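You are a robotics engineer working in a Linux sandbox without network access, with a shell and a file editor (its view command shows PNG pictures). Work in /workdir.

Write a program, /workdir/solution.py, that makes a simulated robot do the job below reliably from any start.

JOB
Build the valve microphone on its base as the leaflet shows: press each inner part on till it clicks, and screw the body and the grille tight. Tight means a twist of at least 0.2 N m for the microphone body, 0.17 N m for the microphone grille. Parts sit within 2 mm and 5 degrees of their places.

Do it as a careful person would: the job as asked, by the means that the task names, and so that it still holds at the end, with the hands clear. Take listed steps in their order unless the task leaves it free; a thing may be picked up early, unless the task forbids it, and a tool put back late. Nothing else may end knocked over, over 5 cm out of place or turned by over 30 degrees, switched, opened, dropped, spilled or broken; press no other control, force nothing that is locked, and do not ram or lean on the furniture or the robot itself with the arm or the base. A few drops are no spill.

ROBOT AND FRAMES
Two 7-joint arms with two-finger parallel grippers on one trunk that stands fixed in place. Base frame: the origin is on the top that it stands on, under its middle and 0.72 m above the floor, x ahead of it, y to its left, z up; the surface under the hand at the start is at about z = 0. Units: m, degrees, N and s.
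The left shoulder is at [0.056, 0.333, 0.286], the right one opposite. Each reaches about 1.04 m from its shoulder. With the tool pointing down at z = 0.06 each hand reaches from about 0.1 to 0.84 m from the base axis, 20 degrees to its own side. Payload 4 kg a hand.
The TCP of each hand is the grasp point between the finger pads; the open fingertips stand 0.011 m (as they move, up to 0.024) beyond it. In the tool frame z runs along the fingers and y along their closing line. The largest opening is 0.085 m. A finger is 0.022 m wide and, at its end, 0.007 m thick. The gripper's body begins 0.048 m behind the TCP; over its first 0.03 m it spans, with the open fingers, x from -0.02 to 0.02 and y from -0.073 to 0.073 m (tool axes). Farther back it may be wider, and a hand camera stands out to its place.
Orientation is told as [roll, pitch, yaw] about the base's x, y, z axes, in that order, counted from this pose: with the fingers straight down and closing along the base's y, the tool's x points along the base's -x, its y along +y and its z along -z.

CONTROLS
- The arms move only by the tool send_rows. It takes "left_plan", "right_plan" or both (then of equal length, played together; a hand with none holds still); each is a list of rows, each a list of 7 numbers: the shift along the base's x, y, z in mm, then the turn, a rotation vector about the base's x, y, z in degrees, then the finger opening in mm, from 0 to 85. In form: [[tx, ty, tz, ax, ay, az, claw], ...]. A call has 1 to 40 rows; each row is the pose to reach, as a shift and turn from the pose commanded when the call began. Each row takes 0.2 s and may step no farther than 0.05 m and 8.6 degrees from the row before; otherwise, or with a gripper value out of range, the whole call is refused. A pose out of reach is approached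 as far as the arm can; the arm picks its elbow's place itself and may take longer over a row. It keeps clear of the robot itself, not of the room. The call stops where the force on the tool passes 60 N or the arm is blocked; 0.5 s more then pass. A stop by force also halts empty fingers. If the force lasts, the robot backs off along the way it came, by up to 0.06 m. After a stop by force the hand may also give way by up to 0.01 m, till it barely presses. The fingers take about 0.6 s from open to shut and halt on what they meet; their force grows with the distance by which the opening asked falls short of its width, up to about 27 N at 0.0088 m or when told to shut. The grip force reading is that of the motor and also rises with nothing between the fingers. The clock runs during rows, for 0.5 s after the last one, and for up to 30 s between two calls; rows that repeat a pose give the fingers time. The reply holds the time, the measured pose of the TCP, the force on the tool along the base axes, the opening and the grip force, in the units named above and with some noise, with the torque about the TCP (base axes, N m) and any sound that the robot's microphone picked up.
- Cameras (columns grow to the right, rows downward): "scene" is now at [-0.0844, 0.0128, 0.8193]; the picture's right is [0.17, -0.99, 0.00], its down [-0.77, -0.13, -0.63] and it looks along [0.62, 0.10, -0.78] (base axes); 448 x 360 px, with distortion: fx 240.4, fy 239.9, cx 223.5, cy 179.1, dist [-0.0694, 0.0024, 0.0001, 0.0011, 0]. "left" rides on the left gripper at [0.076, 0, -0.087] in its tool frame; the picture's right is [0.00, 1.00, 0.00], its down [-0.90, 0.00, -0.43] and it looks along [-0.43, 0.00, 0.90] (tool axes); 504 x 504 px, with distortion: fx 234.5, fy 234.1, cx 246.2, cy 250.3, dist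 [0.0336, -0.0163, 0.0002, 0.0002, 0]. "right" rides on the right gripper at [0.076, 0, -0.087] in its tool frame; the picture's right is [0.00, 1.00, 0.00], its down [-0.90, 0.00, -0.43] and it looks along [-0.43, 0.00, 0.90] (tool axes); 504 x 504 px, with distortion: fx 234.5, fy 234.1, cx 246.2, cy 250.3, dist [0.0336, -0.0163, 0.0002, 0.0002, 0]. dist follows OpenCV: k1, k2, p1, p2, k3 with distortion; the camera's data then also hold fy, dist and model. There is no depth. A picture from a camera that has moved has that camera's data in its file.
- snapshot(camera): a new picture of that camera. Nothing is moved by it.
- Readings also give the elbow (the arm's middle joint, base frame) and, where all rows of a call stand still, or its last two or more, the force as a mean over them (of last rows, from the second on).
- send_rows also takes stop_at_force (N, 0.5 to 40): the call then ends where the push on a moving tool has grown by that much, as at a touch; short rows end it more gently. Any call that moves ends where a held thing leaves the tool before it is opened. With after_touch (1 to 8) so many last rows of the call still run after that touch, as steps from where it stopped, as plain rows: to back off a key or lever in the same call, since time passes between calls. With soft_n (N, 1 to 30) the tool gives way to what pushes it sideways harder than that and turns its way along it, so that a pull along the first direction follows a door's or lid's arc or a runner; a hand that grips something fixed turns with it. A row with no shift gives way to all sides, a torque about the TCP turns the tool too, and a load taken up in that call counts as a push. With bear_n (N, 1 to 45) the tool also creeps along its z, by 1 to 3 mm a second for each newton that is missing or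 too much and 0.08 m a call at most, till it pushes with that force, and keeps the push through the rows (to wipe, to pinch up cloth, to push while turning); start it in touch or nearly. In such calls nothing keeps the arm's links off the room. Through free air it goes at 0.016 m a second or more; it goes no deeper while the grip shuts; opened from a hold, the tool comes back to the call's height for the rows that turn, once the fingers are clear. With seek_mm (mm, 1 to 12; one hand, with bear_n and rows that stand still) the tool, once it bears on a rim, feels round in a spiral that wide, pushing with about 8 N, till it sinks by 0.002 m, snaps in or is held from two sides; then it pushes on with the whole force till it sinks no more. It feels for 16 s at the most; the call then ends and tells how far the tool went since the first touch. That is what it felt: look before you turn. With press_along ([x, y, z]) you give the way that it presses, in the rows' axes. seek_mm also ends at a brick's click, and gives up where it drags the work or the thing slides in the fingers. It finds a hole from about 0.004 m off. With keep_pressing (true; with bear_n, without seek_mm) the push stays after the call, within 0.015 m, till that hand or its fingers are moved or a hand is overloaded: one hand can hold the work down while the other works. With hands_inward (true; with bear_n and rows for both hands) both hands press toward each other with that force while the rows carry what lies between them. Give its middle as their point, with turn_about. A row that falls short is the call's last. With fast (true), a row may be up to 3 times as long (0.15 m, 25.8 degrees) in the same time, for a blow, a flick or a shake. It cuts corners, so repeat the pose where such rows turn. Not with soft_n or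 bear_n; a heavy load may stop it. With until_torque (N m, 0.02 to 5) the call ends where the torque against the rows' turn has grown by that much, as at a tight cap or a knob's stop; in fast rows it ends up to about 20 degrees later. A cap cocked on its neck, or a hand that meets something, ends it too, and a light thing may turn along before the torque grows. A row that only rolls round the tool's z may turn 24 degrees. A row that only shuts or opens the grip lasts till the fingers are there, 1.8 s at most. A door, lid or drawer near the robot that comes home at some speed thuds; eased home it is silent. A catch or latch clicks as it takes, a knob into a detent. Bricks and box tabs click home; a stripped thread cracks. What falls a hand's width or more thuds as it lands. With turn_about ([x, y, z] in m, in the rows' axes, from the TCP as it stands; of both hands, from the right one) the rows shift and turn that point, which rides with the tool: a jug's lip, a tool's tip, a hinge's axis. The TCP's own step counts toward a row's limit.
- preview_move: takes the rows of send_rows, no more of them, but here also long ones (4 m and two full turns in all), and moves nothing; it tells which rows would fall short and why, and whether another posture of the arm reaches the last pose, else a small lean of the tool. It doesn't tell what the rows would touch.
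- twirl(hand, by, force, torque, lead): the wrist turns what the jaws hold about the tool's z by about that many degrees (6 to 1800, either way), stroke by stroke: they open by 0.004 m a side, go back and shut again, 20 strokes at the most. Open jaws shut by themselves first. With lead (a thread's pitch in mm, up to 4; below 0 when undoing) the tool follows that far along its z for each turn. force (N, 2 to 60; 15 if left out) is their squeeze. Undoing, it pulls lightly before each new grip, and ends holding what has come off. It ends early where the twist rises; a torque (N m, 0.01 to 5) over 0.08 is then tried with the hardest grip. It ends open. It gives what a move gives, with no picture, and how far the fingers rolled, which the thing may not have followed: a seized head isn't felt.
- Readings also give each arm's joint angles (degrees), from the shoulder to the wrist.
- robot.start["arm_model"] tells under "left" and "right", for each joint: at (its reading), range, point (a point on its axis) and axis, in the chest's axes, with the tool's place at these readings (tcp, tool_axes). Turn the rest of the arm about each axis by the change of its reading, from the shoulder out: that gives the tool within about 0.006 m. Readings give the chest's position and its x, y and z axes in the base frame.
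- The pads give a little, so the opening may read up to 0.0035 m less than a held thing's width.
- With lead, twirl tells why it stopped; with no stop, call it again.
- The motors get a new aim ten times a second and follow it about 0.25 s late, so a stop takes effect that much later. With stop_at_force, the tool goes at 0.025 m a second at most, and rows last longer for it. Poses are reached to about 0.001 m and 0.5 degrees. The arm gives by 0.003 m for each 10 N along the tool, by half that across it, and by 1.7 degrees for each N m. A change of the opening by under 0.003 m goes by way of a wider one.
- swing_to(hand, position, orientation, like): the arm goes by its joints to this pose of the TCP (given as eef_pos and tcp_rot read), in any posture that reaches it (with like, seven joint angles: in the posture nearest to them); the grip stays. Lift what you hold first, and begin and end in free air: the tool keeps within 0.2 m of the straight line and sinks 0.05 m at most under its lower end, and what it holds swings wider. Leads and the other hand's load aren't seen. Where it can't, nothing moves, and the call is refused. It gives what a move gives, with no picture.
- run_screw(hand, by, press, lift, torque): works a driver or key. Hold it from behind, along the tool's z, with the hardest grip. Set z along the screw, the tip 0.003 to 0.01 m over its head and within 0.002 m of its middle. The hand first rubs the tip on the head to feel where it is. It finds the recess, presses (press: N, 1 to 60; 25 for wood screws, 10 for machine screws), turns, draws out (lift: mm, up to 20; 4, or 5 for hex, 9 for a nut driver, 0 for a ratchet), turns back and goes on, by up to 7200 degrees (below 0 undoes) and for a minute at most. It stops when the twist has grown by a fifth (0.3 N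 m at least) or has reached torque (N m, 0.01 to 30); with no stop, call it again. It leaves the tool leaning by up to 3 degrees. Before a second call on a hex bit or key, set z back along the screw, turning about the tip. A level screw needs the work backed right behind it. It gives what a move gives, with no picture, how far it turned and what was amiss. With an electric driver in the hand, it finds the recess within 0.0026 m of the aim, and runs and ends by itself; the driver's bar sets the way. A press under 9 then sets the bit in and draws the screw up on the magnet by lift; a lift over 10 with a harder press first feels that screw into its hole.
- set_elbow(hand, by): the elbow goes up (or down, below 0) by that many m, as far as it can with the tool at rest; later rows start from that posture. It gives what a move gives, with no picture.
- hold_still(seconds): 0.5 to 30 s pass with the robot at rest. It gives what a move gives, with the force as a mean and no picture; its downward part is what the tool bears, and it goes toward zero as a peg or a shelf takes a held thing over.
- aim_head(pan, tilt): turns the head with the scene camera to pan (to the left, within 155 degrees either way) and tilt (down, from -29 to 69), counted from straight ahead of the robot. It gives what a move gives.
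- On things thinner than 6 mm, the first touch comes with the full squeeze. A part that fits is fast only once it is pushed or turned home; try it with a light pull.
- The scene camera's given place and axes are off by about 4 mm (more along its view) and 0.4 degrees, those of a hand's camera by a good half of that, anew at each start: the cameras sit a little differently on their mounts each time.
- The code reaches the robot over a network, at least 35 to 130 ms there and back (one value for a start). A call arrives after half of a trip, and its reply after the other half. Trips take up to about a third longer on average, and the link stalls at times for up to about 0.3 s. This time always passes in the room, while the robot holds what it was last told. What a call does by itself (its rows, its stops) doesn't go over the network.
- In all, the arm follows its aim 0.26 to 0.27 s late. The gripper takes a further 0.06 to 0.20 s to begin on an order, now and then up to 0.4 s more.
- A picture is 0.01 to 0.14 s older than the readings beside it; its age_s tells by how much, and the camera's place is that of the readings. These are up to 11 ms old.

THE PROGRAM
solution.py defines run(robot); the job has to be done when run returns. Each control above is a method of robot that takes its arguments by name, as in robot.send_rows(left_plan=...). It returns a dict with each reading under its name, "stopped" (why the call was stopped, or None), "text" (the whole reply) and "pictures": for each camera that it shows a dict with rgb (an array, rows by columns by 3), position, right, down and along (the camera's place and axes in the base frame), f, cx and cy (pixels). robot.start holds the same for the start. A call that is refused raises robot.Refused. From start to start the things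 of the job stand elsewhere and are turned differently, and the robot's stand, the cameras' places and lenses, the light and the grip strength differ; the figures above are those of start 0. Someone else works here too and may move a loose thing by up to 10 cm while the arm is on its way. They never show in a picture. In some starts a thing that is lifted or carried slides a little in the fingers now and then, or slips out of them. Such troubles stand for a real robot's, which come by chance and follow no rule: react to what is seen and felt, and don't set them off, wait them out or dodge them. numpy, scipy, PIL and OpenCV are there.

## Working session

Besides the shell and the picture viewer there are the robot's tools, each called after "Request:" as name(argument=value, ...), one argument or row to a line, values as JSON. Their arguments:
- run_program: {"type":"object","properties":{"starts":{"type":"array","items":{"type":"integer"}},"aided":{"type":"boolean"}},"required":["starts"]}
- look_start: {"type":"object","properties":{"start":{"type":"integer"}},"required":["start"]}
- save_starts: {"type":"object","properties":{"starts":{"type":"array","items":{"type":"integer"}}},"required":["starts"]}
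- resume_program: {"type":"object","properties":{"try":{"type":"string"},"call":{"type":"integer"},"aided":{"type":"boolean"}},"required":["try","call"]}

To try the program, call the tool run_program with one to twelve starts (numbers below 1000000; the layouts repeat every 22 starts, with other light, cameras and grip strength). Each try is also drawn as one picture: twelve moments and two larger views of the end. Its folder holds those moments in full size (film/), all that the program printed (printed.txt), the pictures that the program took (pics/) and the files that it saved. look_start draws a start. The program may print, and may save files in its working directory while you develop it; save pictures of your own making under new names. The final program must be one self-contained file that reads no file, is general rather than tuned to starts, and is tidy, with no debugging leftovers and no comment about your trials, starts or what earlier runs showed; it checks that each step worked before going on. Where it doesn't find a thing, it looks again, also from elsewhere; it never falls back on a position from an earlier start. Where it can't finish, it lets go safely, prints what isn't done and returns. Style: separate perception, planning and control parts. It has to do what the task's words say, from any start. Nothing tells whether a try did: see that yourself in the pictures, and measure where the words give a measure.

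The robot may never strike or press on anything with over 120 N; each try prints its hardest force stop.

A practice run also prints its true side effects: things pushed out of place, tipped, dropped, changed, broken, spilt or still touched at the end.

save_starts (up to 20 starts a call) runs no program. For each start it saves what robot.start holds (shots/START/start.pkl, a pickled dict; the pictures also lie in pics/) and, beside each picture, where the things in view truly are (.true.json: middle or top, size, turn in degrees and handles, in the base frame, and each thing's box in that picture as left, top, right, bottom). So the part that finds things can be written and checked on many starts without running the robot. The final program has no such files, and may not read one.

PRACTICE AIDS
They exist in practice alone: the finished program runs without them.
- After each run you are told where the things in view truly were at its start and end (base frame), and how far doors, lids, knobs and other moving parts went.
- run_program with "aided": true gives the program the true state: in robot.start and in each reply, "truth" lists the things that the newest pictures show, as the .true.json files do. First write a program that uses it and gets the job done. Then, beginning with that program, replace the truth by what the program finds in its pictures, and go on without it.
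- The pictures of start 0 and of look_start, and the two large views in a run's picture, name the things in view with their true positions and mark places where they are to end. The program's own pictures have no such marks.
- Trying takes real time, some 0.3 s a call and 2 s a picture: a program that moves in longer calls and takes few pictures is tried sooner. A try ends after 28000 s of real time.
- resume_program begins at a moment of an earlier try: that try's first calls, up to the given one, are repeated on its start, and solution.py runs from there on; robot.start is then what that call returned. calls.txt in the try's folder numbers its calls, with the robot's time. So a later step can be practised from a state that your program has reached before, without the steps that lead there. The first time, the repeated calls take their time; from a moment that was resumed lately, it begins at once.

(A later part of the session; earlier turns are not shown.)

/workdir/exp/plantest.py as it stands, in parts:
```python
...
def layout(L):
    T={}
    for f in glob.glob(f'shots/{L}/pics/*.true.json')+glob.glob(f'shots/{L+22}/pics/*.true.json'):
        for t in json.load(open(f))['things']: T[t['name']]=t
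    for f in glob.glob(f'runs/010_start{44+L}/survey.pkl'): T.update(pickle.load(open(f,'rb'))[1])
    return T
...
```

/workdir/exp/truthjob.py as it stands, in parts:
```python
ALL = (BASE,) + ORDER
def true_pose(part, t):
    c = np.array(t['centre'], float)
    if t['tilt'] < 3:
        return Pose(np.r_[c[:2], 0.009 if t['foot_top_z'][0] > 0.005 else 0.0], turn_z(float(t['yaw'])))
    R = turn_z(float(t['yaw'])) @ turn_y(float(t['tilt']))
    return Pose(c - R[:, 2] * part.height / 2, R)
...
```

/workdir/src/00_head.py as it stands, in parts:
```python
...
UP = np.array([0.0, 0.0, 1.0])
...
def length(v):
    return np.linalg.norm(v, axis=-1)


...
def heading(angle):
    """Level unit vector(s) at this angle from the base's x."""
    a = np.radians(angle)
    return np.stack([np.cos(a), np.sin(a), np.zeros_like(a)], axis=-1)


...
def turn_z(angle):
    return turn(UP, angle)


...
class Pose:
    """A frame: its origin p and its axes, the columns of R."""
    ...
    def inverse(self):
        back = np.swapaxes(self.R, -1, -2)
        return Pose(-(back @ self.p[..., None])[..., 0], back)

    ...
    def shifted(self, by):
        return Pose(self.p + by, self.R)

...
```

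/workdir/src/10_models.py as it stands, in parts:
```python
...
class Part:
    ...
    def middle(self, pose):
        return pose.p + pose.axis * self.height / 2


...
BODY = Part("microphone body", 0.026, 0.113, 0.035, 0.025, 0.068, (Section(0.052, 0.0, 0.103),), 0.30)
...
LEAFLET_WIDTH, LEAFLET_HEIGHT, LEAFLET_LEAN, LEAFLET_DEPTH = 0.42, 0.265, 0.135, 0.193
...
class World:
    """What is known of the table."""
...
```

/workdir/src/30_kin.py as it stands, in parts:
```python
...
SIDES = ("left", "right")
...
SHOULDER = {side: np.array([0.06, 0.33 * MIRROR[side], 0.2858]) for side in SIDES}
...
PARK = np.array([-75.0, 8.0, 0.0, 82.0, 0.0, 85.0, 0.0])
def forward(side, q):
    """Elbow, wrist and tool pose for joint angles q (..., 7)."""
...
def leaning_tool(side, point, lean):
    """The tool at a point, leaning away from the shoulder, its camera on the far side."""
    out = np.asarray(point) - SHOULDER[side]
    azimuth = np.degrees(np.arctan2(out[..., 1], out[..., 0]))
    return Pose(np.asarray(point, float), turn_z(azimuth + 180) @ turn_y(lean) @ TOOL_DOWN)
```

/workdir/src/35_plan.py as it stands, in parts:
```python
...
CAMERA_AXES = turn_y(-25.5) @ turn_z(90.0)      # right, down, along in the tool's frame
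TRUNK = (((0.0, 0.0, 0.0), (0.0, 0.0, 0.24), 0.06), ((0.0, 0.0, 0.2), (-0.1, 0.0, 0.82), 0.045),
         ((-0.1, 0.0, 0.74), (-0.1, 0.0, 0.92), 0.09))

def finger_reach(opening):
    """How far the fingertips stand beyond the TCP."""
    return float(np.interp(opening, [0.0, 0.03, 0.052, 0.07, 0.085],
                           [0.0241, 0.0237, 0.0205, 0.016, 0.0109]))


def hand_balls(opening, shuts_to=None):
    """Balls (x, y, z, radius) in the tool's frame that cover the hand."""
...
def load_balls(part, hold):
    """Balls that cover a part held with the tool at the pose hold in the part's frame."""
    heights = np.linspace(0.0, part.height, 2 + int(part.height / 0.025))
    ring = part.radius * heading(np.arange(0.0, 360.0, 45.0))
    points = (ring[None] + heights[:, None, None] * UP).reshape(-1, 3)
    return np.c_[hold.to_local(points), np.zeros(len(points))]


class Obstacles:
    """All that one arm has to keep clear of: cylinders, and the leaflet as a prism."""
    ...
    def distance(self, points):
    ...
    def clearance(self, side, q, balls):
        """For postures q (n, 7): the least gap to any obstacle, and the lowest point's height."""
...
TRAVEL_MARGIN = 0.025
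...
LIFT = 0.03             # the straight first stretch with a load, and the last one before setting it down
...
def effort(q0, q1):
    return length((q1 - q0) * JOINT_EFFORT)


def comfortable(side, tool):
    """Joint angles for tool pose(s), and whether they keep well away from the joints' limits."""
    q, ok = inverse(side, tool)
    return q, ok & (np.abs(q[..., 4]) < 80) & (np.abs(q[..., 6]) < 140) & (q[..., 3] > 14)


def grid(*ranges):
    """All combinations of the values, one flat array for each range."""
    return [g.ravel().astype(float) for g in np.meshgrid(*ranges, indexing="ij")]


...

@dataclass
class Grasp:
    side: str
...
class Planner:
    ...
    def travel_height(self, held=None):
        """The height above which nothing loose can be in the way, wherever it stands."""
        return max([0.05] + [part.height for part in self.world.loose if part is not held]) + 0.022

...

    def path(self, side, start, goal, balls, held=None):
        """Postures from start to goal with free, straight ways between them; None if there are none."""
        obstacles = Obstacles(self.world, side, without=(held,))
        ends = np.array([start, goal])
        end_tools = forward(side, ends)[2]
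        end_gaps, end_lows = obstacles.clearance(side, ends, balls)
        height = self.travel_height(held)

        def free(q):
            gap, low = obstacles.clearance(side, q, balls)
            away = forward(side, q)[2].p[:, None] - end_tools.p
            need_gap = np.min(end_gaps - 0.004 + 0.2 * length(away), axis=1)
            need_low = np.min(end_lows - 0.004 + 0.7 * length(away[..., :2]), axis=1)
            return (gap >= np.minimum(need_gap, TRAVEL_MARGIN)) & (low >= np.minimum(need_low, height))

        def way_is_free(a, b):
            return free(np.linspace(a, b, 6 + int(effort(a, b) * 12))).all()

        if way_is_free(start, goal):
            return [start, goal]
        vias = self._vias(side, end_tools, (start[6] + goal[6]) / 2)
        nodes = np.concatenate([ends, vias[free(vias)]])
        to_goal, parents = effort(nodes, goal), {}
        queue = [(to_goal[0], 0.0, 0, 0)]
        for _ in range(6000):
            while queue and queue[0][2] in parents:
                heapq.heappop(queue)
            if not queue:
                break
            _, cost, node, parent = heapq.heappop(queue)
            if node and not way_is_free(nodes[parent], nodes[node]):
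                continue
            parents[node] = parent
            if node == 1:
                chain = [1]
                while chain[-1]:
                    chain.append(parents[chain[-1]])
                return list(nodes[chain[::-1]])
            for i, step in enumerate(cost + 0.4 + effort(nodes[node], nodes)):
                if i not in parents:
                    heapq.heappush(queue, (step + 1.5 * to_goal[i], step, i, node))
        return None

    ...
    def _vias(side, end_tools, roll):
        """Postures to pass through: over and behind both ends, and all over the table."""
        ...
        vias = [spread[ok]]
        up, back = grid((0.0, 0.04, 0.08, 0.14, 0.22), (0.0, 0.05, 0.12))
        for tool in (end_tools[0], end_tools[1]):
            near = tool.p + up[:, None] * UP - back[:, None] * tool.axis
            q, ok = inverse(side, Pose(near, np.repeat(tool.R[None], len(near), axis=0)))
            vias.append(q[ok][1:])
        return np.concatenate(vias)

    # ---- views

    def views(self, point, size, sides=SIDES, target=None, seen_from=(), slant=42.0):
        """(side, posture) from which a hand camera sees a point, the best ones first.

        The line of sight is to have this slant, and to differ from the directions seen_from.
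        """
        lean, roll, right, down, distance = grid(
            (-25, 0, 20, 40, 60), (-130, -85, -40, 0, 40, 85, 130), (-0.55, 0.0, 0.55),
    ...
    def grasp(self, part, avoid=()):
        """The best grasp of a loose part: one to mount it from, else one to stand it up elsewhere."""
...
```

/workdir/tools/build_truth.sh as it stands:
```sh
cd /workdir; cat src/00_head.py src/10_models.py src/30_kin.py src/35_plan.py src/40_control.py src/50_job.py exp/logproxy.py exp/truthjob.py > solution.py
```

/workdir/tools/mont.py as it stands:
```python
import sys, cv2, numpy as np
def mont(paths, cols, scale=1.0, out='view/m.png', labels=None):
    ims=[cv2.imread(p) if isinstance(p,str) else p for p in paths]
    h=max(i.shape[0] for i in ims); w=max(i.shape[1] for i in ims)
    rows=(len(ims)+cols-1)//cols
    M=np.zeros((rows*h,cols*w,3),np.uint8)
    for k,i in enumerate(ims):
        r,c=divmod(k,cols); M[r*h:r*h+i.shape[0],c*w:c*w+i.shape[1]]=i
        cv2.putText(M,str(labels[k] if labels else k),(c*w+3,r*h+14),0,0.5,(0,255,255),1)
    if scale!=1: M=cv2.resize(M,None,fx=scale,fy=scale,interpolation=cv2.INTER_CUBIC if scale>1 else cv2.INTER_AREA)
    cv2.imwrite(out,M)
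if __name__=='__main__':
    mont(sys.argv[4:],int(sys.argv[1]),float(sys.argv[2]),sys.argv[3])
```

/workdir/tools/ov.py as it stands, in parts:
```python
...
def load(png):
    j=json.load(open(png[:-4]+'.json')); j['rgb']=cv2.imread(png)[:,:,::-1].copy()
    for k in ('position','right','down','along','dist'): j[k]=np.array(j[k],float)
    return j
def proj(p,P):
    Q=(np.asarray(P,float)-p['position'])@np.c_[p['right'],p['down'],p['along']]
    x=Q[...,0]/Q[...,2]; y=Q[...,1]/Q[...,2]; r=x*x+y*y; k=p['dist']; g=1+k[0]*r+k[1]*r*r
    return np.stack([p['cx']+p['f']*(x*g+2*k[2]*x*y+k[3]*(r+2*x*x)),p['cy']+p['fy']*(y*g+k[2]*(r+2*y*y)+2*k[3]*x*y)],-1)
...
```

```bash
cd /workdir; cat > exp/dbg18.py <<'E'
import sys; sys.argv=['x']
exec(open('exp/plantest.py').read())
T=layout(18); w=World()
for part in ALL:
    if part.name in T: w.places[part]=true_pose(part,T[part.name])
for t in T.values(): print(t['name'],t['centre'],t['tilt'])
t=T['microphone leaflet']; R=turn_z(t['yaw']-90.0); w.leaflet=Pose(np.r_[t['centre'][:2],0]+R[:,0]*LEAFLET_DEPTH/2,R)
Q={s:PARK.copy() for s in SIDES}; pl=Planner(w,lambda:Q,lambda p:np.ones(p.shape[:-1],bool))
pt=BODY.middle(w.places[BODY])
print(Obstacles(w,'left',without=(BODY,)).distance(pt[None]))
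for sz in (0.026,0.015,0.0): print(sz,len(list(pl.views(pt,sz,target=BODY))))
g=pl.grasp(BODY); tool=w.places[BODY]@g.hold; print(g.side,tool, inverse(g.side,tool)[0], g.spot.p)
q0=inverse(g.side,tool.shifted(LIFT*UP))[0]; balls=np.concatenate([hand_balls(g.width),load_balls(BODY,g.hold)])
q1=inverse(g.side,(g.spot@g.hold).shifted(LIFT*UP))[0]; print(q0,q1)
ob=Obstacles(w,g.side,without=(BODY,)); print(ob.clearance(g.side,np.linspace(q0,q1,12),balls))
v=pl._vias(g.side,forward(g.side,np.array([q0,q1]))[2],0); print(v[-28:].round(), ob.clearance(g.side,v[-28:],balls))
E
OMP_NUM_THREADS=1 python exp/dbg18.py
```

```text
microphone base [0.41, 0.228, 0.018] 0
output transformer [0.727, 0.246, 0.017] 0
round circuit board [0.88, 0.077, 0.01] 0
microphone valve [0.51, 0.023, 0.027] 0
valve damper [0.385, 0.081, 0.008] 0
microphone body [-0.018, 0.169, 0.057] 0
capsule mount [0.155, 0.254, 0.015] 17
microphone capsule [0.371, -0.002, 0.024] 0
microphone grille [0.295, 0.018, 0.037] 0
microphone leaflet [0.532, -0.194, 0.133] 0
microphone shell board [0.128, 0.148, 0.01] 0
microphone insides board [0.727, 0.125, 0.009] 0
[0.10995588]
0.026 114
0.015 117
0.0 117
left Pose(p=array([-0.02463164,  0.16501531,  0.07264153]), R=array([[-0.82796003, -0.51503807,  0.22185122],
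       [-0.49748858,  0.8571673 ,  0.13330166],
       [-0.25881905,  0.        , -0.96592583]])) [126.6225717   23.2404279    0.         139.94317873  10.96562249
  31.19820601  12.276302  ] [0.09 0.15 0.  ]
[126.6225717   17.42086246   0.         137.94850235   9.02854972
  38.89525651  14.6369386 ] [ 73.8981395   18.23015562   0.         136.35503931  -5.53545276
  40.1265654   -9.20403898]
(array([ 0.03682261,  0.02194234,  0.00559255, -0.0070877 , -0.0148293 ,
       -0.02771816, -0.02915741, -0.01829567,  0.00019446,  0.02228548,
        0.03843503,  0.04166567]), array([0.03      , 0.02969622, 0.02944974, 0.02926185, 0.02913381,
       0.02906675, 0.02906177, 0.02911986, 0.02924193, 0.02942883,
       0.0296813 , 0.03      ]))
[[128.  11.   0. 132.   7.  52.  16.]
 [129.   5.   0. 122.   5.  68.  17.]
 [127.  11.   0. 135.   7.  49.  17.]
 [128.   5.   0. 128.   6.  61.  18.]
 [129.   1.   0. 117.   5.  76.  18.]
 [127.   5.   0. 130.   7.  59.  18.]
 [128.   1.   0. 123.   6.  70.  19.]
 [129.  -1.   0. 111.   5.  84.  19.]
 [127.  -1.   0. 123.   6.  72.  20.]
 [128.  -3.   0. 115.   5.  82.  20.]
 [129.  -3.   0. 102.   5.  95.  20.]
 [127.  -6.   0. 112.   6.  89.  22.]
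 [128.  -6.   0. 102.   5.  98.  21.]
 [129.  -4.   0.  88.   5. 110.  21.]
 [ 73.  12.   0. 130.  -4.  53. -10.]
 [ 72.   6.   0. 120.  -3.  68. -11.]
 [ 74.  12.   0. 133.  -5.  50. -10.]
 [ 73.   7.   0. 126.  -4.  62. -11.]
 [ 72.   3.   0. 116.  -3.  76. -11.]
 [ 74.   6.   0. 129.  -4.  60. -11.]
 [ 73.   3.   0. 122.  -4.  71. -12.]
 [ 72.   0.   0. 110.  -3.  84. -12.]
 [ 74.  -0.   0. 122.  -4.  73. -12.]
 [ 73.  -2.   0. 114.  -3.  83. -12.]
 [ 72.  -2.   0. 101.  -3.  96. -12.]
 [ 74.  -5.   0. 110.  -4.  89. -13.]
 [ 73.  -5.   0. 101.  -3.  98. -13.]
 [ 72.  -2.   0.  86.  -3. 110. -13.]] (array([ 0.03230722,  0.03033234,  0.03682261,  0.03318413,  0.02705661,
        0.03547695,  0.03052926,  0.02402766,  0.03237652,  0.02705462,
        0.01998848,  0.02925285,  0.02319082, -0.03225464,  0.03587266,
        0.0404305 ,  0.04166567,  0.03773895,  0.05780844,  0.04199089,
        0.05081636,  0.06352937,  0.06149253,  0.06629859,  0.0712453 ,
        0.07362574,  0.07552492,  0.08186751]), array([0.07829629, 0.1459111 , 0.07      , 0.11829629, 0.1859111 ,
       0.11      , 0.15829629, 0.2259111 , 0.17      , 0.21829629,
       0.2859111 , 0.25      , 0.29829629, 0.3659111 , 0.07829629,
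       0.1459111 , 0.07      , 0.11829629, 0.1859111 , 0.11      ,
       0.15829629, 0.2259111 , 0.17      , 0.21829629, 0.2859111 ,
       0.25      , 0.29829629, 0.3659111 ]))
```

```bash
cd /workdir; python - <<'E'
import sys,pickle,cv2,numpy as np
sys.path.insert(0,'tools')
from mont import mont
from ov import proj
log,T=pickle.load(open('runs/010_start54/survey.pkl','rb'))
ims=[]
for i in (5,10,0):
    p=log[i][1]; p={k:(np.array(v) if isinstance(v,list) else v) for k,v in p.items()}; im=(255*(p['rgb'][:,:,::-1]/255.)**0.6).astype(np.uint8); Z=3
    im=cv2.resize(im,None,fx=Z,fy=Z,interpolation=cv2.INTER_CUBIC)
    a=np.linspace(0,6.3,40)
    for c,r in [((0,0,0),.05),((0,0,.1),.05),((0,0,.2),.05),((0,0,.3),.05),((0.06,.33,0),.046),((0.06,-.33,0),.046)]:
        uv=proj(p,np.array(c)+r*np.c_[np.cos(a),np.sin(a),0*a]); cv2.polylines(im,[((uv+.5)*Z).astype(np.int32)],False,(0,255,255),1)
    uv=proj(p,np.array([0,0,0.1])); u,v=((uv)*Z).astype(int); 
    x0=np.clip(u-300,0,im.shape[1]-600); y0=np.clip(v-300,0,im.shape[0]-600); ims.append(im[y0:y0+600,x0:x0+600]); print(p['position'])
mont(ims,3)
E
```

```text
[0.2859 0.0846 0.4852]
[ 0.2861 -0.083   0.4826]
[-0.0904  0.      0.8107]
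```

View /workdir/view/m.png

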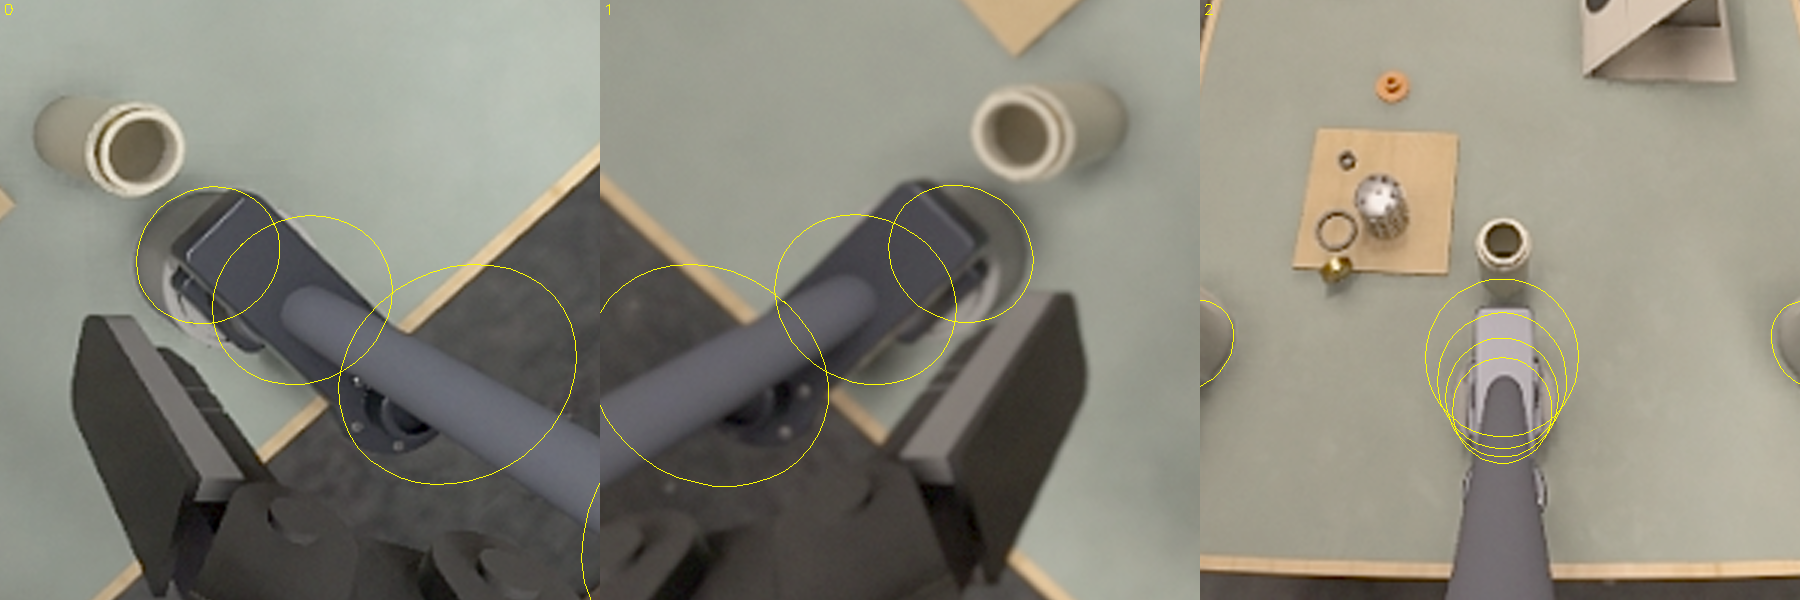

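```bash
cd /workdir; python - <<'E'
s=open('src/35_plan.py').read()
a=s.index('TRUNK = ('); b=s.index('\n\n\ndef finger_reach')
s=s[:a]+'''TRUNK = (((0.0, 0.0, 0.0), (0.0, 0.0, 0.09), 0.053), ((0.065, 0.0, 0.075), (-0.14, 0.0, 0.075), 0.042),
         ((0.0, 0.0, 0.08), (-0.09, 0.0, 0.8), 0.036), ((-0.1, 0.0, 0.74), (-0.1, 0.0, 0.92), 0.09))'''+s[b:]
a=s.index('    def path(self'); b=s.index('    # ---- views')
s=s[:a]+'''    def path(self, side, start, goal, balls, held=None):
        """Postures from start to goal with free, straight ways between them; None if there are none."""
        obstacles = Obstacles(self.world, side, without=(held,))
        ends = np.array([start, goal])
        end_tools = forward(side, ends)[2]
        end_gaps, end_lows = obstacles.clearance(side, ends, balls)
        height = self.travel_height(held)

        def free(q, margin):
            gap, low = obstacles.clearance(side, q, balls)
            away = forward(side, q)[2].p[:, None] - end_tools.p
            need_gap = np.min(end_gaps - 0.004 + 0.2 * length(away), axis=1)
            need_low = np.min(end_lows - 0.004 + 0.7 * length(away[..., :2]), axis=1)
            return (gap >= np.minimum(need_gap, margin)) & (low >= np.minimum(need_low, height))

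        def way_is_free(a, b, margin):
            return free(np.linspace(a, b, 6 + int(effort(a, b) * 12)), margin).all()

        if way_is_free(start, goal, TRAVEL_MARGIN):
            return [start, goal]
        vias = self._vias(side, ends, end_tools)
        for margin in (TRAVEL_MARGIN, TRAVEL_MARGIN / 2):
            nodes = np.concatenate([ends, vias[free(vias, margin)]])
            chain = cheapest_chain(nodes, lambda a, b: way_is_free(a, b, margin))
            if chain is not None:
                return chain
        return None

    @staticmethod
    def _vias(side, ends, end_tools):
        """Postures to pass through: all over the table, and over, behind and around both ends."""
        azimuth, radius, z = grid(range(-120, 121, 15), (0.3, 0.44, 0.58, 0.72), (0.2, 0.29, 0.38, 0.46))
        points = SHOULDER[side] * [1, 1, 0] + radius[:, None] * heading(azimuth) + z[:, None] * UP
        spread, ok = inverse(side, leaning_tool(side, points, np.interp(radius, (0.5, 0.72), (0, 30))))
        spread[:, 6] = ends[:, 6].mean()
        vias = [spread[ok]]
        up, back = grid((0.0, 0.04, 0.08, 0.14, 0.22), (0.0, 0.05, 0.12))
        scatter = np.random.default_rng(0).normal(0.0, [20, 8, 0, 8, 12, 20, 55], (70, 7))
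        for tool in (end_tools[0], end_tools[1]):
            near = tool.p + up[:, None] * UP - back[:, None] * tool.axis
            q, ok = inverse(side, Pose(near, np.repeat(tool.R[None], len(near), axis=0)))
            vias.append(q[ok][1:])
            if ok.any():
                around = q[ok][np.arange(len(scatter)) % ok.sum()] + scatter
                vias.append(around[comfortable(side, forward(side, around)[2])[1]])
        return np.concatenate(vias)

'''+s[b:]
s=s.replace('''@dataclass
class Grasp:''','''def cheapest_chain(nodes, way_is_free):
    """A chain of postures from nodes[0] to nodes[1], by A* that checks a way only when it needs it."""
    to_goal, parents = effort(nodes, nodes[1]), {}
    queue, checks = [(0.0, 0.0, 0, 0)], 0
    while queue and checks < 2500:
        _, cost, node, parent = heapq.heappop(queue)
        if node in parents:
            continue
        checks += 1
        if node and not way_is_free(nodes[parent], nodes[node]):
            continue
        parents[node] = parent
        if node == 1:
            chain = [1]
            while chain[-1]:
                chain.append(parents[chain[-1]])
            return list(nodes[chain[::-1]])
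        for i, total in enumerate(cost + 0.4 + effort(nodes[node], nodes)):
            if i not in parents:
                heapq.heappush(queue, (total + 1.5 * to_goal[i], total, i, node))
    return None


@dataclass
class Grasp:''')
open('src/35_plan.py','w').write(s)
E
sh tools/build_truth.sh; OMP_NUM_THREADS=1 python exp/plantest.py 3 12 15 18
```

```text
3 11s former t90 vl0 gl0(c4.3 b60 T30) s3 vl0 grP1(c2.3) m3 |  board t0 vr1 glP0(c2.1 b0 T0) s1 vl1 grP1(c2.2) m1 |  valve t0 vr1 gr1(c1.8 b15 T15) s1 vr1 gr1(c0.9) m1 | damper t0 vr1 gr1(c4.5 b15 T15) s1 vr1 gr1(c0.2) m1 |  mount t0 vr1 gr0(c6.5 b45 T45) s2 vr0 glP1(c2.5) m1 | apsule t0 vl0 gl1(c4.5 b15 T15) s1 vl0 gl1(c0.5) m1
12 4s former t0 vl0 gl0(c3.3 b30 T30) s2 vl0 grP1(c2.5) m1 |  board t3 vr2 gr1(c4.4 b15 T14) s1 vr1 gr1(c0.9) m2
15 5s former t0 vl0 gl0(c1.8 b15 T15) s2 vl1 gl1(c0.5) m1 | e body t0 vl1 gl1(c2.0 b15 T15) s2 vl1 gl0(c0.4) m1 |  mount t0 vl2 grP0(c5.3 b0 T0) s2 vr0 glP1(c2.4) m1
18 18s  board t0 vl2 gl0(c4.8 b30 T30) s1 vl1 gl1(c0.9) m1 | e body t0 vl0 gl3(c2.3 b15 T15) s3 vl0 grP1(c2.6) m1 |  mount t17 vr0 gr1(c0.9 b0 T17) s1 vr0 gr1(c0.3) m1
```

Request:
run_program(
  starts=[66,67,68,72,76,77],
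  aided=true,
)

```text
start 66: the program ran to its end; ended at 20 s after 6 calls; force stops 0; side effects: none; picture: runs/011_start66/film.png
truly, at the start (base frame, m): microphone base middle [0.583, 0.27, 0.018], turned -2.0 degrees; output transformer middle [0.829, 0.319, 0.017], turned -167.0 degrees; round circuit board middle [0.77, 0.173, 0.01], turned 152.0 degrees; microphone valve middle [1.013, 0.03, 0.027], turned -152.0 degrees; valve damper middle [0.595, 0.018, 0.008], turned 131.0 degrees; microphone body middle [0.399, 0.328, 0.057], turned -36.0 degrees; capsule mount middle [0.338, 0.236, 0.011], turned 136.0 degrees; microphone capsule middle [0.341, 0.127, 0.033], turned 45.0 degrees; microphone grille middle [0.367, 0.054, 0.046], turned -142.0 degrees; microphone shell board middle [0.342, 0.122, 0.01], turned -176.0 degrees
truly, at the end (base frame, m): microphone base middle [0.583, 0.27, 0.018], turned -2.0 degrees; output transformer middle [0.829, 0.319, 0.017], turned -167.0 degrees; round circuit board middle [0.77, 0.173, 0.01], turned 152.0 degrees; microphone valve middle [1.013, 0.03, 0.027], turned -152.0 degrees; valve damper middle [0.595, 0.018, 0.008], turned 131.0 degrees; microphone body middle [0.399, 0.328, 0.057], turned -36.0 degrees; capsule mount middle [0.338, 0.236, 0.011], turned 136.0 degrees; microphone capsule middle [0.341, 0.127, 0.033], turned 45.0 degrees; microphone grille middle [0.367, 0.054, 0.046], turned -142.0 degrees
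FAILED KeyError('microphone leaflet')

start 67: the program ran to its end; ended at 804 s after 434 calls; force stops 0; side effects: none; picture: runs/011_start67/film.png
truly, at the start (base frame, m): microphone base middle [0.489, 0.2, 0.018], turned 112.0 degrees; output transformer middle [0.667, 0.131, 0.017], turned -173.0 degrees; round circuit board middle [0.748, 0.176, 0.019], turned -156.0 degrees; microphone valve middle [0.799, 0.278, 0.027], turned 128.0 degrees; valve damper middle [0.944, 0.135, 0.008], turned -37.0 degrees; microphone body middle [0.394, 0.049, 0.057], turned -35.0 degrees; capsule mount middle [0.264, 0.019, 0.011], turned -77.0 degrees; microphone capsule middle [0.31, 0.19, 0.024], turned -113.0 degrees; microphone grille middle [0.201, 0.281, 0.037], turned 111.0 degrees; microphone leaflet middle [0.609, -0.194, 0.133], turned 179.0 degrees; microphone shell board middle [0.219, 0.126, 0.01], turned 180.0 degrees
truly, at the end (base frame, m): microphone base middle [0.489, 0.2, 0.018], turned 112.0 degrees; microphone body middle [0.489, 0.2, 0.082], turned -14.0 degrees; microphone grille middle [0.489, 0.2, 0.166], turned 108.0 degrees
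output transformer bottom 0.0002 top 0.0002
round circuit board bottom 0.0006 top 0.0005
microphone valve bottom -0.0002 top -0.0003
valve damper bottom 0.0002 top 0.0000
microphone body bottom 0.0022 top 0.0003
capsule mount bottom 0.0002 top 0.0002
microphone capsule bottom -0.0002 top -0.0008
microphone grille bottom 0.0021 top -0.0003

start 68: the program ran to its end; ended at 3 s after 3 calls; force stops 0; side effects: none; picture: runs/011_start68/film.png
truly, at the start (base frame, m): microphone base middle [0.575, -0.097, 0.018], turned -174.0 degrees; output transformer middle [0.457, -0.514, 0.017], turned 119.0 degrees; round circuit board middle [0.453, -0.415, 0.019], turned -72.0 degrees; microphone valve middle [0.456, -0.25, 0.027], turned -173.0 degrees; valve damper middle [0.386, -0.416, 0.012], turned -110.0 degrees; microphone body middle [0.349, 0.029, 0.057], turned 134.0 degrees; capsule mount middle [0.46, 0.152, 0.02], turned -11.0 degrees; microphone capsule middle [0.341, 0.255, 0.024], turned 56.0 degrees; microphone grille middle [0.595, 0.158, 0.037], turned -87.0 degrees; microphone insides board middle [0.48, -0.39, 0.009], turned 90.0 degrees; microphone shell board middle [0.48, 0.23, 0.01], turned 90.0 degrees; microphone leaflet middle [0.178, -0.045, 0.133], turned 86.0 degrees
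truly, at the end (base frame, m): microphone base middle [0.575, -0.097, 0.018], turned -174.0 degrees; output transformer middle [0.457, -0.514, 0.017], turned 119.0 degrees; round circuit board middle [0.453, -0.415, 0.019], turned -72.0 degrees; microphone valve middle [0.456, -0.25, 0.027], turned -173.0 degrees; valve damper middle [0.386, -0.416, 0.012], turned -110.0 degrees; microphone body middle [0.349, 0.029, 0.057], turned 134.0 degrees; capsule mount middle [0.46, 0.152, 0.02], turned -11.0 degrees; microphone capsule middle [0.341, 0.255, 0.024], turned 56.0 degrees; microphone grille middle [0.595, 0.158, 0.037], turned -87.0 degrees; microphone insides board middle [0.48, -0.39, 0.009], turned 90.0 degrees; microphone leaflet middle [0.178, -0.045, 0.133], turned 86.0 degrees; microphone shell board middle [0.48, 0.23, 0.01], turned 90.0 degrees
FAILED Mishap('swing_to was refused: it found no way there; nothing moved')

start 72: the program ran to its end; ended at 457 s after 250 calls; force stops 0; side effects: none; picture: runs/011_start72/film.png
truly, at the start (base frame, m): microphone base middle [0.596, 0.131, 0.018], turned 4.0 degrees; output transformer middle [0.67, -0.002, 0.017], turned -41.0 degrees; round circuit board middle [0.765, 0.288, 0.01], turned 116.0 degrees; microphone valve middle [0.578, 0.019, 0.027], turned -60.0 degrees; valve damper middle [0.734, 0.132, 0.008], turned -110.0 degrees; microphone body middle [0.351, 0.258, 0.057], turned 176.0 degrees; capsule mount middle [0.173, -0.01, 0.011], turned 133.0 degrees; microphone capsule middle [0.1, 0.155, 0.024], turned -162.0 degrees; microphone grille middle [0.498, 0.299, 0.037], turned 60.0 degrees; microphone leaflet middle [0.541, -0.181, 0.133], turned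 -167.0 degrees; microphone shell board middle [0.22, 0.13, 0.01], turned 180.0 degrees
truly, at the end (base frame, m): capsule mount middle [0.23, -0.049, 0.011], turned 132.0 degrees; microphone capsule middle [0.1, 0.155, 0.024], turned -162.0 degrees; microphone grille middle [0.498, 0.299, 0.037], turned 60.0 degrees; microphone shell board middle [0.22, 0.13, 0.01], turned 180.0 degrees; microphone leaflet middle [0.541, -0.181, 0.133], turned -167.0 degrees; mixer knob board middle [0.05, -0.265, -0.177], turned 180.0 degrees; spare head board middle [0.32, -0.265, -0.176], turned 180.0 degrees; clamp rail middle [0.05, -0.329, -0.164], turned 180.0 degrees
output transformer bottom 0.0002 top -0.0001
round circuit board bottom 0.0005 top 0.0003
microphone valve bottom -0.0001 top -0.0002
valve damper bottom -0.0010 top 0.0001
microphone body bottom 0.0020 top 0.0004
FAILED Mishap('the fingers did not close on the capsule mount')

start 76: the program ran to its end; ended at 273 s after 167 calls; force stops 0; side effects: none; picture: runs/011_start76/film.png
truly, at the start (base frame, m): microphone base middle [0.598, 0.225, 0.018], turned 173.0 degrees; output transformer middle [0.607, 0.073, 0.017], turned -61.0 degrees; round circuit board middle [0.724, 0.08, 0.01], turned -139.0 degrees; microphone valve middle [0.922, 0.252, 0.027], turned 31.0 degrees; valve damper middle [0.907, 0.068, 0.017], turned -87.0 degrees; microphone body middle [0.135, 0.001, 0.057], turned -25.0 degrees; capsule mount middle [0.363, 0.139, 0.011], turned 164.0 degrees; microphone capsule middle [0.128, 0.177, 0.024], turned -61.0 degrees; microphone grille middle [0.193, 0.132, 0.046], turned -14.0 degrees; microphone leaflet middle [0.586, -0.201, 0.133], turned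 178.0 degrees; microphone shell board middle [0.218, 0.143, 0.01], turned 178.0 degrees
truly, at the end (base frame, m): microphone base middle [0.598, 0.225, 0.018], turned 173.0 degrees; round circuit board middle [0.598, 0.225, 0.062], turned -120.0 degrees; microphone valve middle [0.598, 0.225, 0.091], turned 120.0 degrees; valve damper middle [0.871, 0.119, 0.017], turned -85.0 degrees; microphone body middle [0.135, 0.001, 0.057], turned -25.0 degrees; capsule mount middle [0.363, 0.139, 0.011], turned 164.0 degrees; microphone capsule middle [0.128, 0.177, 0.024], turned -61.0 degrees; microphone grille middle [0.193, 0.132, 0.046], turned -14.0 degrees; microphone insides board middle [0.84, 0.13, 0.009], turned -180.0 degrees; microphone leaflet middle [0.586, -0.201, 0.133], turned 178.0 degrees; mixer frame middle [0.78, -0.265, -0.155], turned -180.0 degrees
output transformer bottom 0.0003 top 0.0001
round circuit board bottom 0.0008 top 0.0004
microphone valve bottom -0.0001 top -0.0004
FAILED Mishap('the fingers did not close on the valve damper')

start 77: the program ran to its end; ended at 717 s after 373 calls; force stops 0; side effects: none; picture: runs/011_start77/film.png
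truly, at the start (base frame, m): microphone base middle [0.43, -0.059, 0.018], turned 87.0 degrees; output transformer middle [0.408, -0.363, 0.026], turned 61.0 degrees; round circuit board middle [0.613, -0.188, 0.01], turned -164.0 degrees; microphone valve middle [0.362, -0.184, 0.027], turned 62.0 degrees; valve damper middle [0.437, -0.232, 0.008], turned 127.0 degrees; microphone body middle [0.645, 0.281, 0.057], turned -126.0 degrees; capsule mount middle [0.389, 0.302, 0.02], turned 59.0 degrees; microphone capsule middle [0.647, 0.106, 0.024], turned -26.0 degrees; microphone grille middle [0.684, 0.001, 0.037], turned 110.0 degrees; microphone shell board middle [0.464, 0.245, 0.01], turned 89.0 degrees; microphone insides board middle [0.481, -0.409, 0.009], turned 92.0 degrees; microphone leaflet middle [0.185, 0.003, 0.133], turned 87.0 degrees
truly, at the end (base frame, m): microphone base middle [0.43, -0.059, 0.018], turned 87.0 degrees; microphone body middle [0.43, -0.059, 0.082], turned -158.0 degrees; microphone grille middle [0.43, -0.059, 0.166], turned 110.0 degrees
output transformer bottom 0.0003 top 0.0000
round circuit board bottom 0.0003 top 0.0005
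microphone valve bottom -0.0001 top -0.0002
valve damper bottom -0.0004 top 0.0000
microphone body bottom 0.0027 top 0.0003
capsule mount bottom 0.0005 top 0.0001
microphone capsule bottom -0.0005 top -0.0006
microphone grille bottom 0.0019 top -0.0001
```

```bash
cd /workdir; cat runs/011_start68/log.txt | cut -c1-250 | head -8; python - <<'E'
import pickle
for s,n in ((72,'capsule mount'),(76,'valve damper')):
    for sh in pickle.load(open(f'runs/011_start{s}/shots.pkl','rb'))[-4:]:
        print(s,sh['call'],sh['tag'],[t['centre'] for t in sh['truth'] if t['name']==n])
E
tail -22 runs/011_start72/log.txt | head -14 | cut -c1-230; cat runs/011_start72/calls.txt | tail -3 | cut -c1-200; ls runs/011_start72/pics | tail -4
```

```text
1 t=1.7  l 5x[0.0,0.0,155.6,0.0,0.0,0.0,85.0]  p=[0.4591,0.035,0.3988] r=[-0.1,-0.1,-0.1] F=[-0.3,-1.4,0.3] M=[-0.02,-0.01,0.0] o=0.0852 q=[26,28,-21,55,10,99,137] 
2 t=3.3  r 5x[0.0,0.0,134.3,0.0,0.0,0.0,85.0]  p=[0.4649,-0.2807,0.4] r=[0.0,-0.1,-0.1] F=[-0.8,-0.3,-0.6] M=[-0.01,-0.04,0.01] o=0.0851 q=[-38,34,-87,73,35,102,140] 
# Traceback (most recent call last):
  File "solution.py", line 1076, in run
    job.clear_view(); job.rig.call('aim_head', pan=0, tilt=60); job.snap('scene', 'scene')
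    ~~~~~~~~~~~~~~^^
  File "solution.py", line 870, in clear_view
    arm.swing(PARK)
72 197 base [[0.173, -0.01, 0.011]]
72 217 base [[0.173, -0.01, 0.011]]
72 234 look capsule mount [[0.173, -0.01, 0.011]]
72 236 pre capsule mount [[0.173, -0.01, 0.011]]
76 117 pre microphone valve [[0.907, 0.068, 0.017]]
76 133 base [[0.907, 0.068, 0.017]]
76 154 look valve damper [[0.907, 0.068, 0.017]]
76 156 pre valve damper [[0.907, 0.068, 0.017]]
243 t=447.9  l 4x[0.2,-0.2,-11.6,-0.3,-0.2,0.2,np.float64(43.0)] {'stop_at_force': 3.0} p=[0.1725,-0.0096,0.0368] r=[-0.4,-0.2,102.8] F=[1.3,-0.4,-0.4] M=[0.01,0.0,-0.02] o=0.0436 q=[63,35,-12,122,18,24,-12] 
244 t=448.9  l 2x[0.5,-0.4,0.5,-0.3,0.3,0.2,np.float64(43.0)]  p=[0.1742,-0.0107,0.0381] r=[0.2,0.5,103.2] F=[0.4,0.1,-0.3] M=[0.0,0.0,0.0] o=0.0436 q=[62,35,-13,123,18,24,-12] 
245 t=450.0  l 2x[-1.2,0.7,-0.8,0.5,-0.1,-0.2,np.float64(43.0)]  p=[0.1726,-0.0103,0.0365] r=[0.1,-0.3,102.7] F=[-0.2,0.0,0.2] M=[-0.02,0.02,-0.01] o=0.0436 q=[62,35,-13,122,18,25,-12] 
246 t=451.0  l 2x[0.4,0.3,0.8,-0.3,-0.2,0.3,np.float64(43.0)]  p=[0.1736,-0.0101,0.0374] r=[-0.2,0.0,103.1] F=[0.0,-0.1,0.4] M=[0.03,0.0,-0.01] o=0.0436 q=[62,35,-13,123,18,24,-12] 
247 t=452.0  l 2x[-0.6,0.1,-0.1,-0.0,0.2,-0.1,np.float64(43.0)]  p=[0.1733,-0.0097,0.0373] r=[-0.2,0.0,103.1] F=[-0.1,0.9,-0.2] M=[-0.02,-0.01,0.0] o=0.0436 q=[62,35,-13,123,18,24,-12] 
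248 t=453.8  l 3x[0.0,0.0,0.0,0.0,0.0,0.0,9.0]  p=[0.1733,-0.0097,0.0372] r=[-0.1,0.0,103.1] F=[0.0,-0.1,-0.5] M=[-0.02,-0.03,-0.01] o=0.0091 q=[62,35,-13,123,18,24,-12] 
249 t=455.4  l 3x[0.0,0.0,0.0,0.0,0.0,0.0,43.0]  p=[0.1733,-0.0097,0.0371] r=[-0.1,0.0,103.1] F=[0.0,0.1,-0.1] M=[-0.01,0.0,-0.01] o=0.0435 q=[62,35,-13,123,18,24,-12] 
250 t=456.8  l 4x[-0.3,-0.3,80.2,-0.0,0.1,-0.1,43.0]  p=[0.1703,-0.0089,0.1172] r=[0.2,0.2,103.0] F=[0.7,0.9,-0.5] M=[0.03,0.0,0.01] o=0.0435 q=[57,24,-19,119,12,39,-7] 
# Traceback (most recent call last):
  File "solution.py", line 1087, in run
    job.install(part)
    ~~~~~~~~~~~^^^^^^
  File "solution.py", line 998, in install
    arm = self.fetch(part)
248 453.8 s send_rows
249 455.4 s send_rows
250 456.8 s send_rows
271_left.json
271_left.png
274_left.json
274_left.png
```

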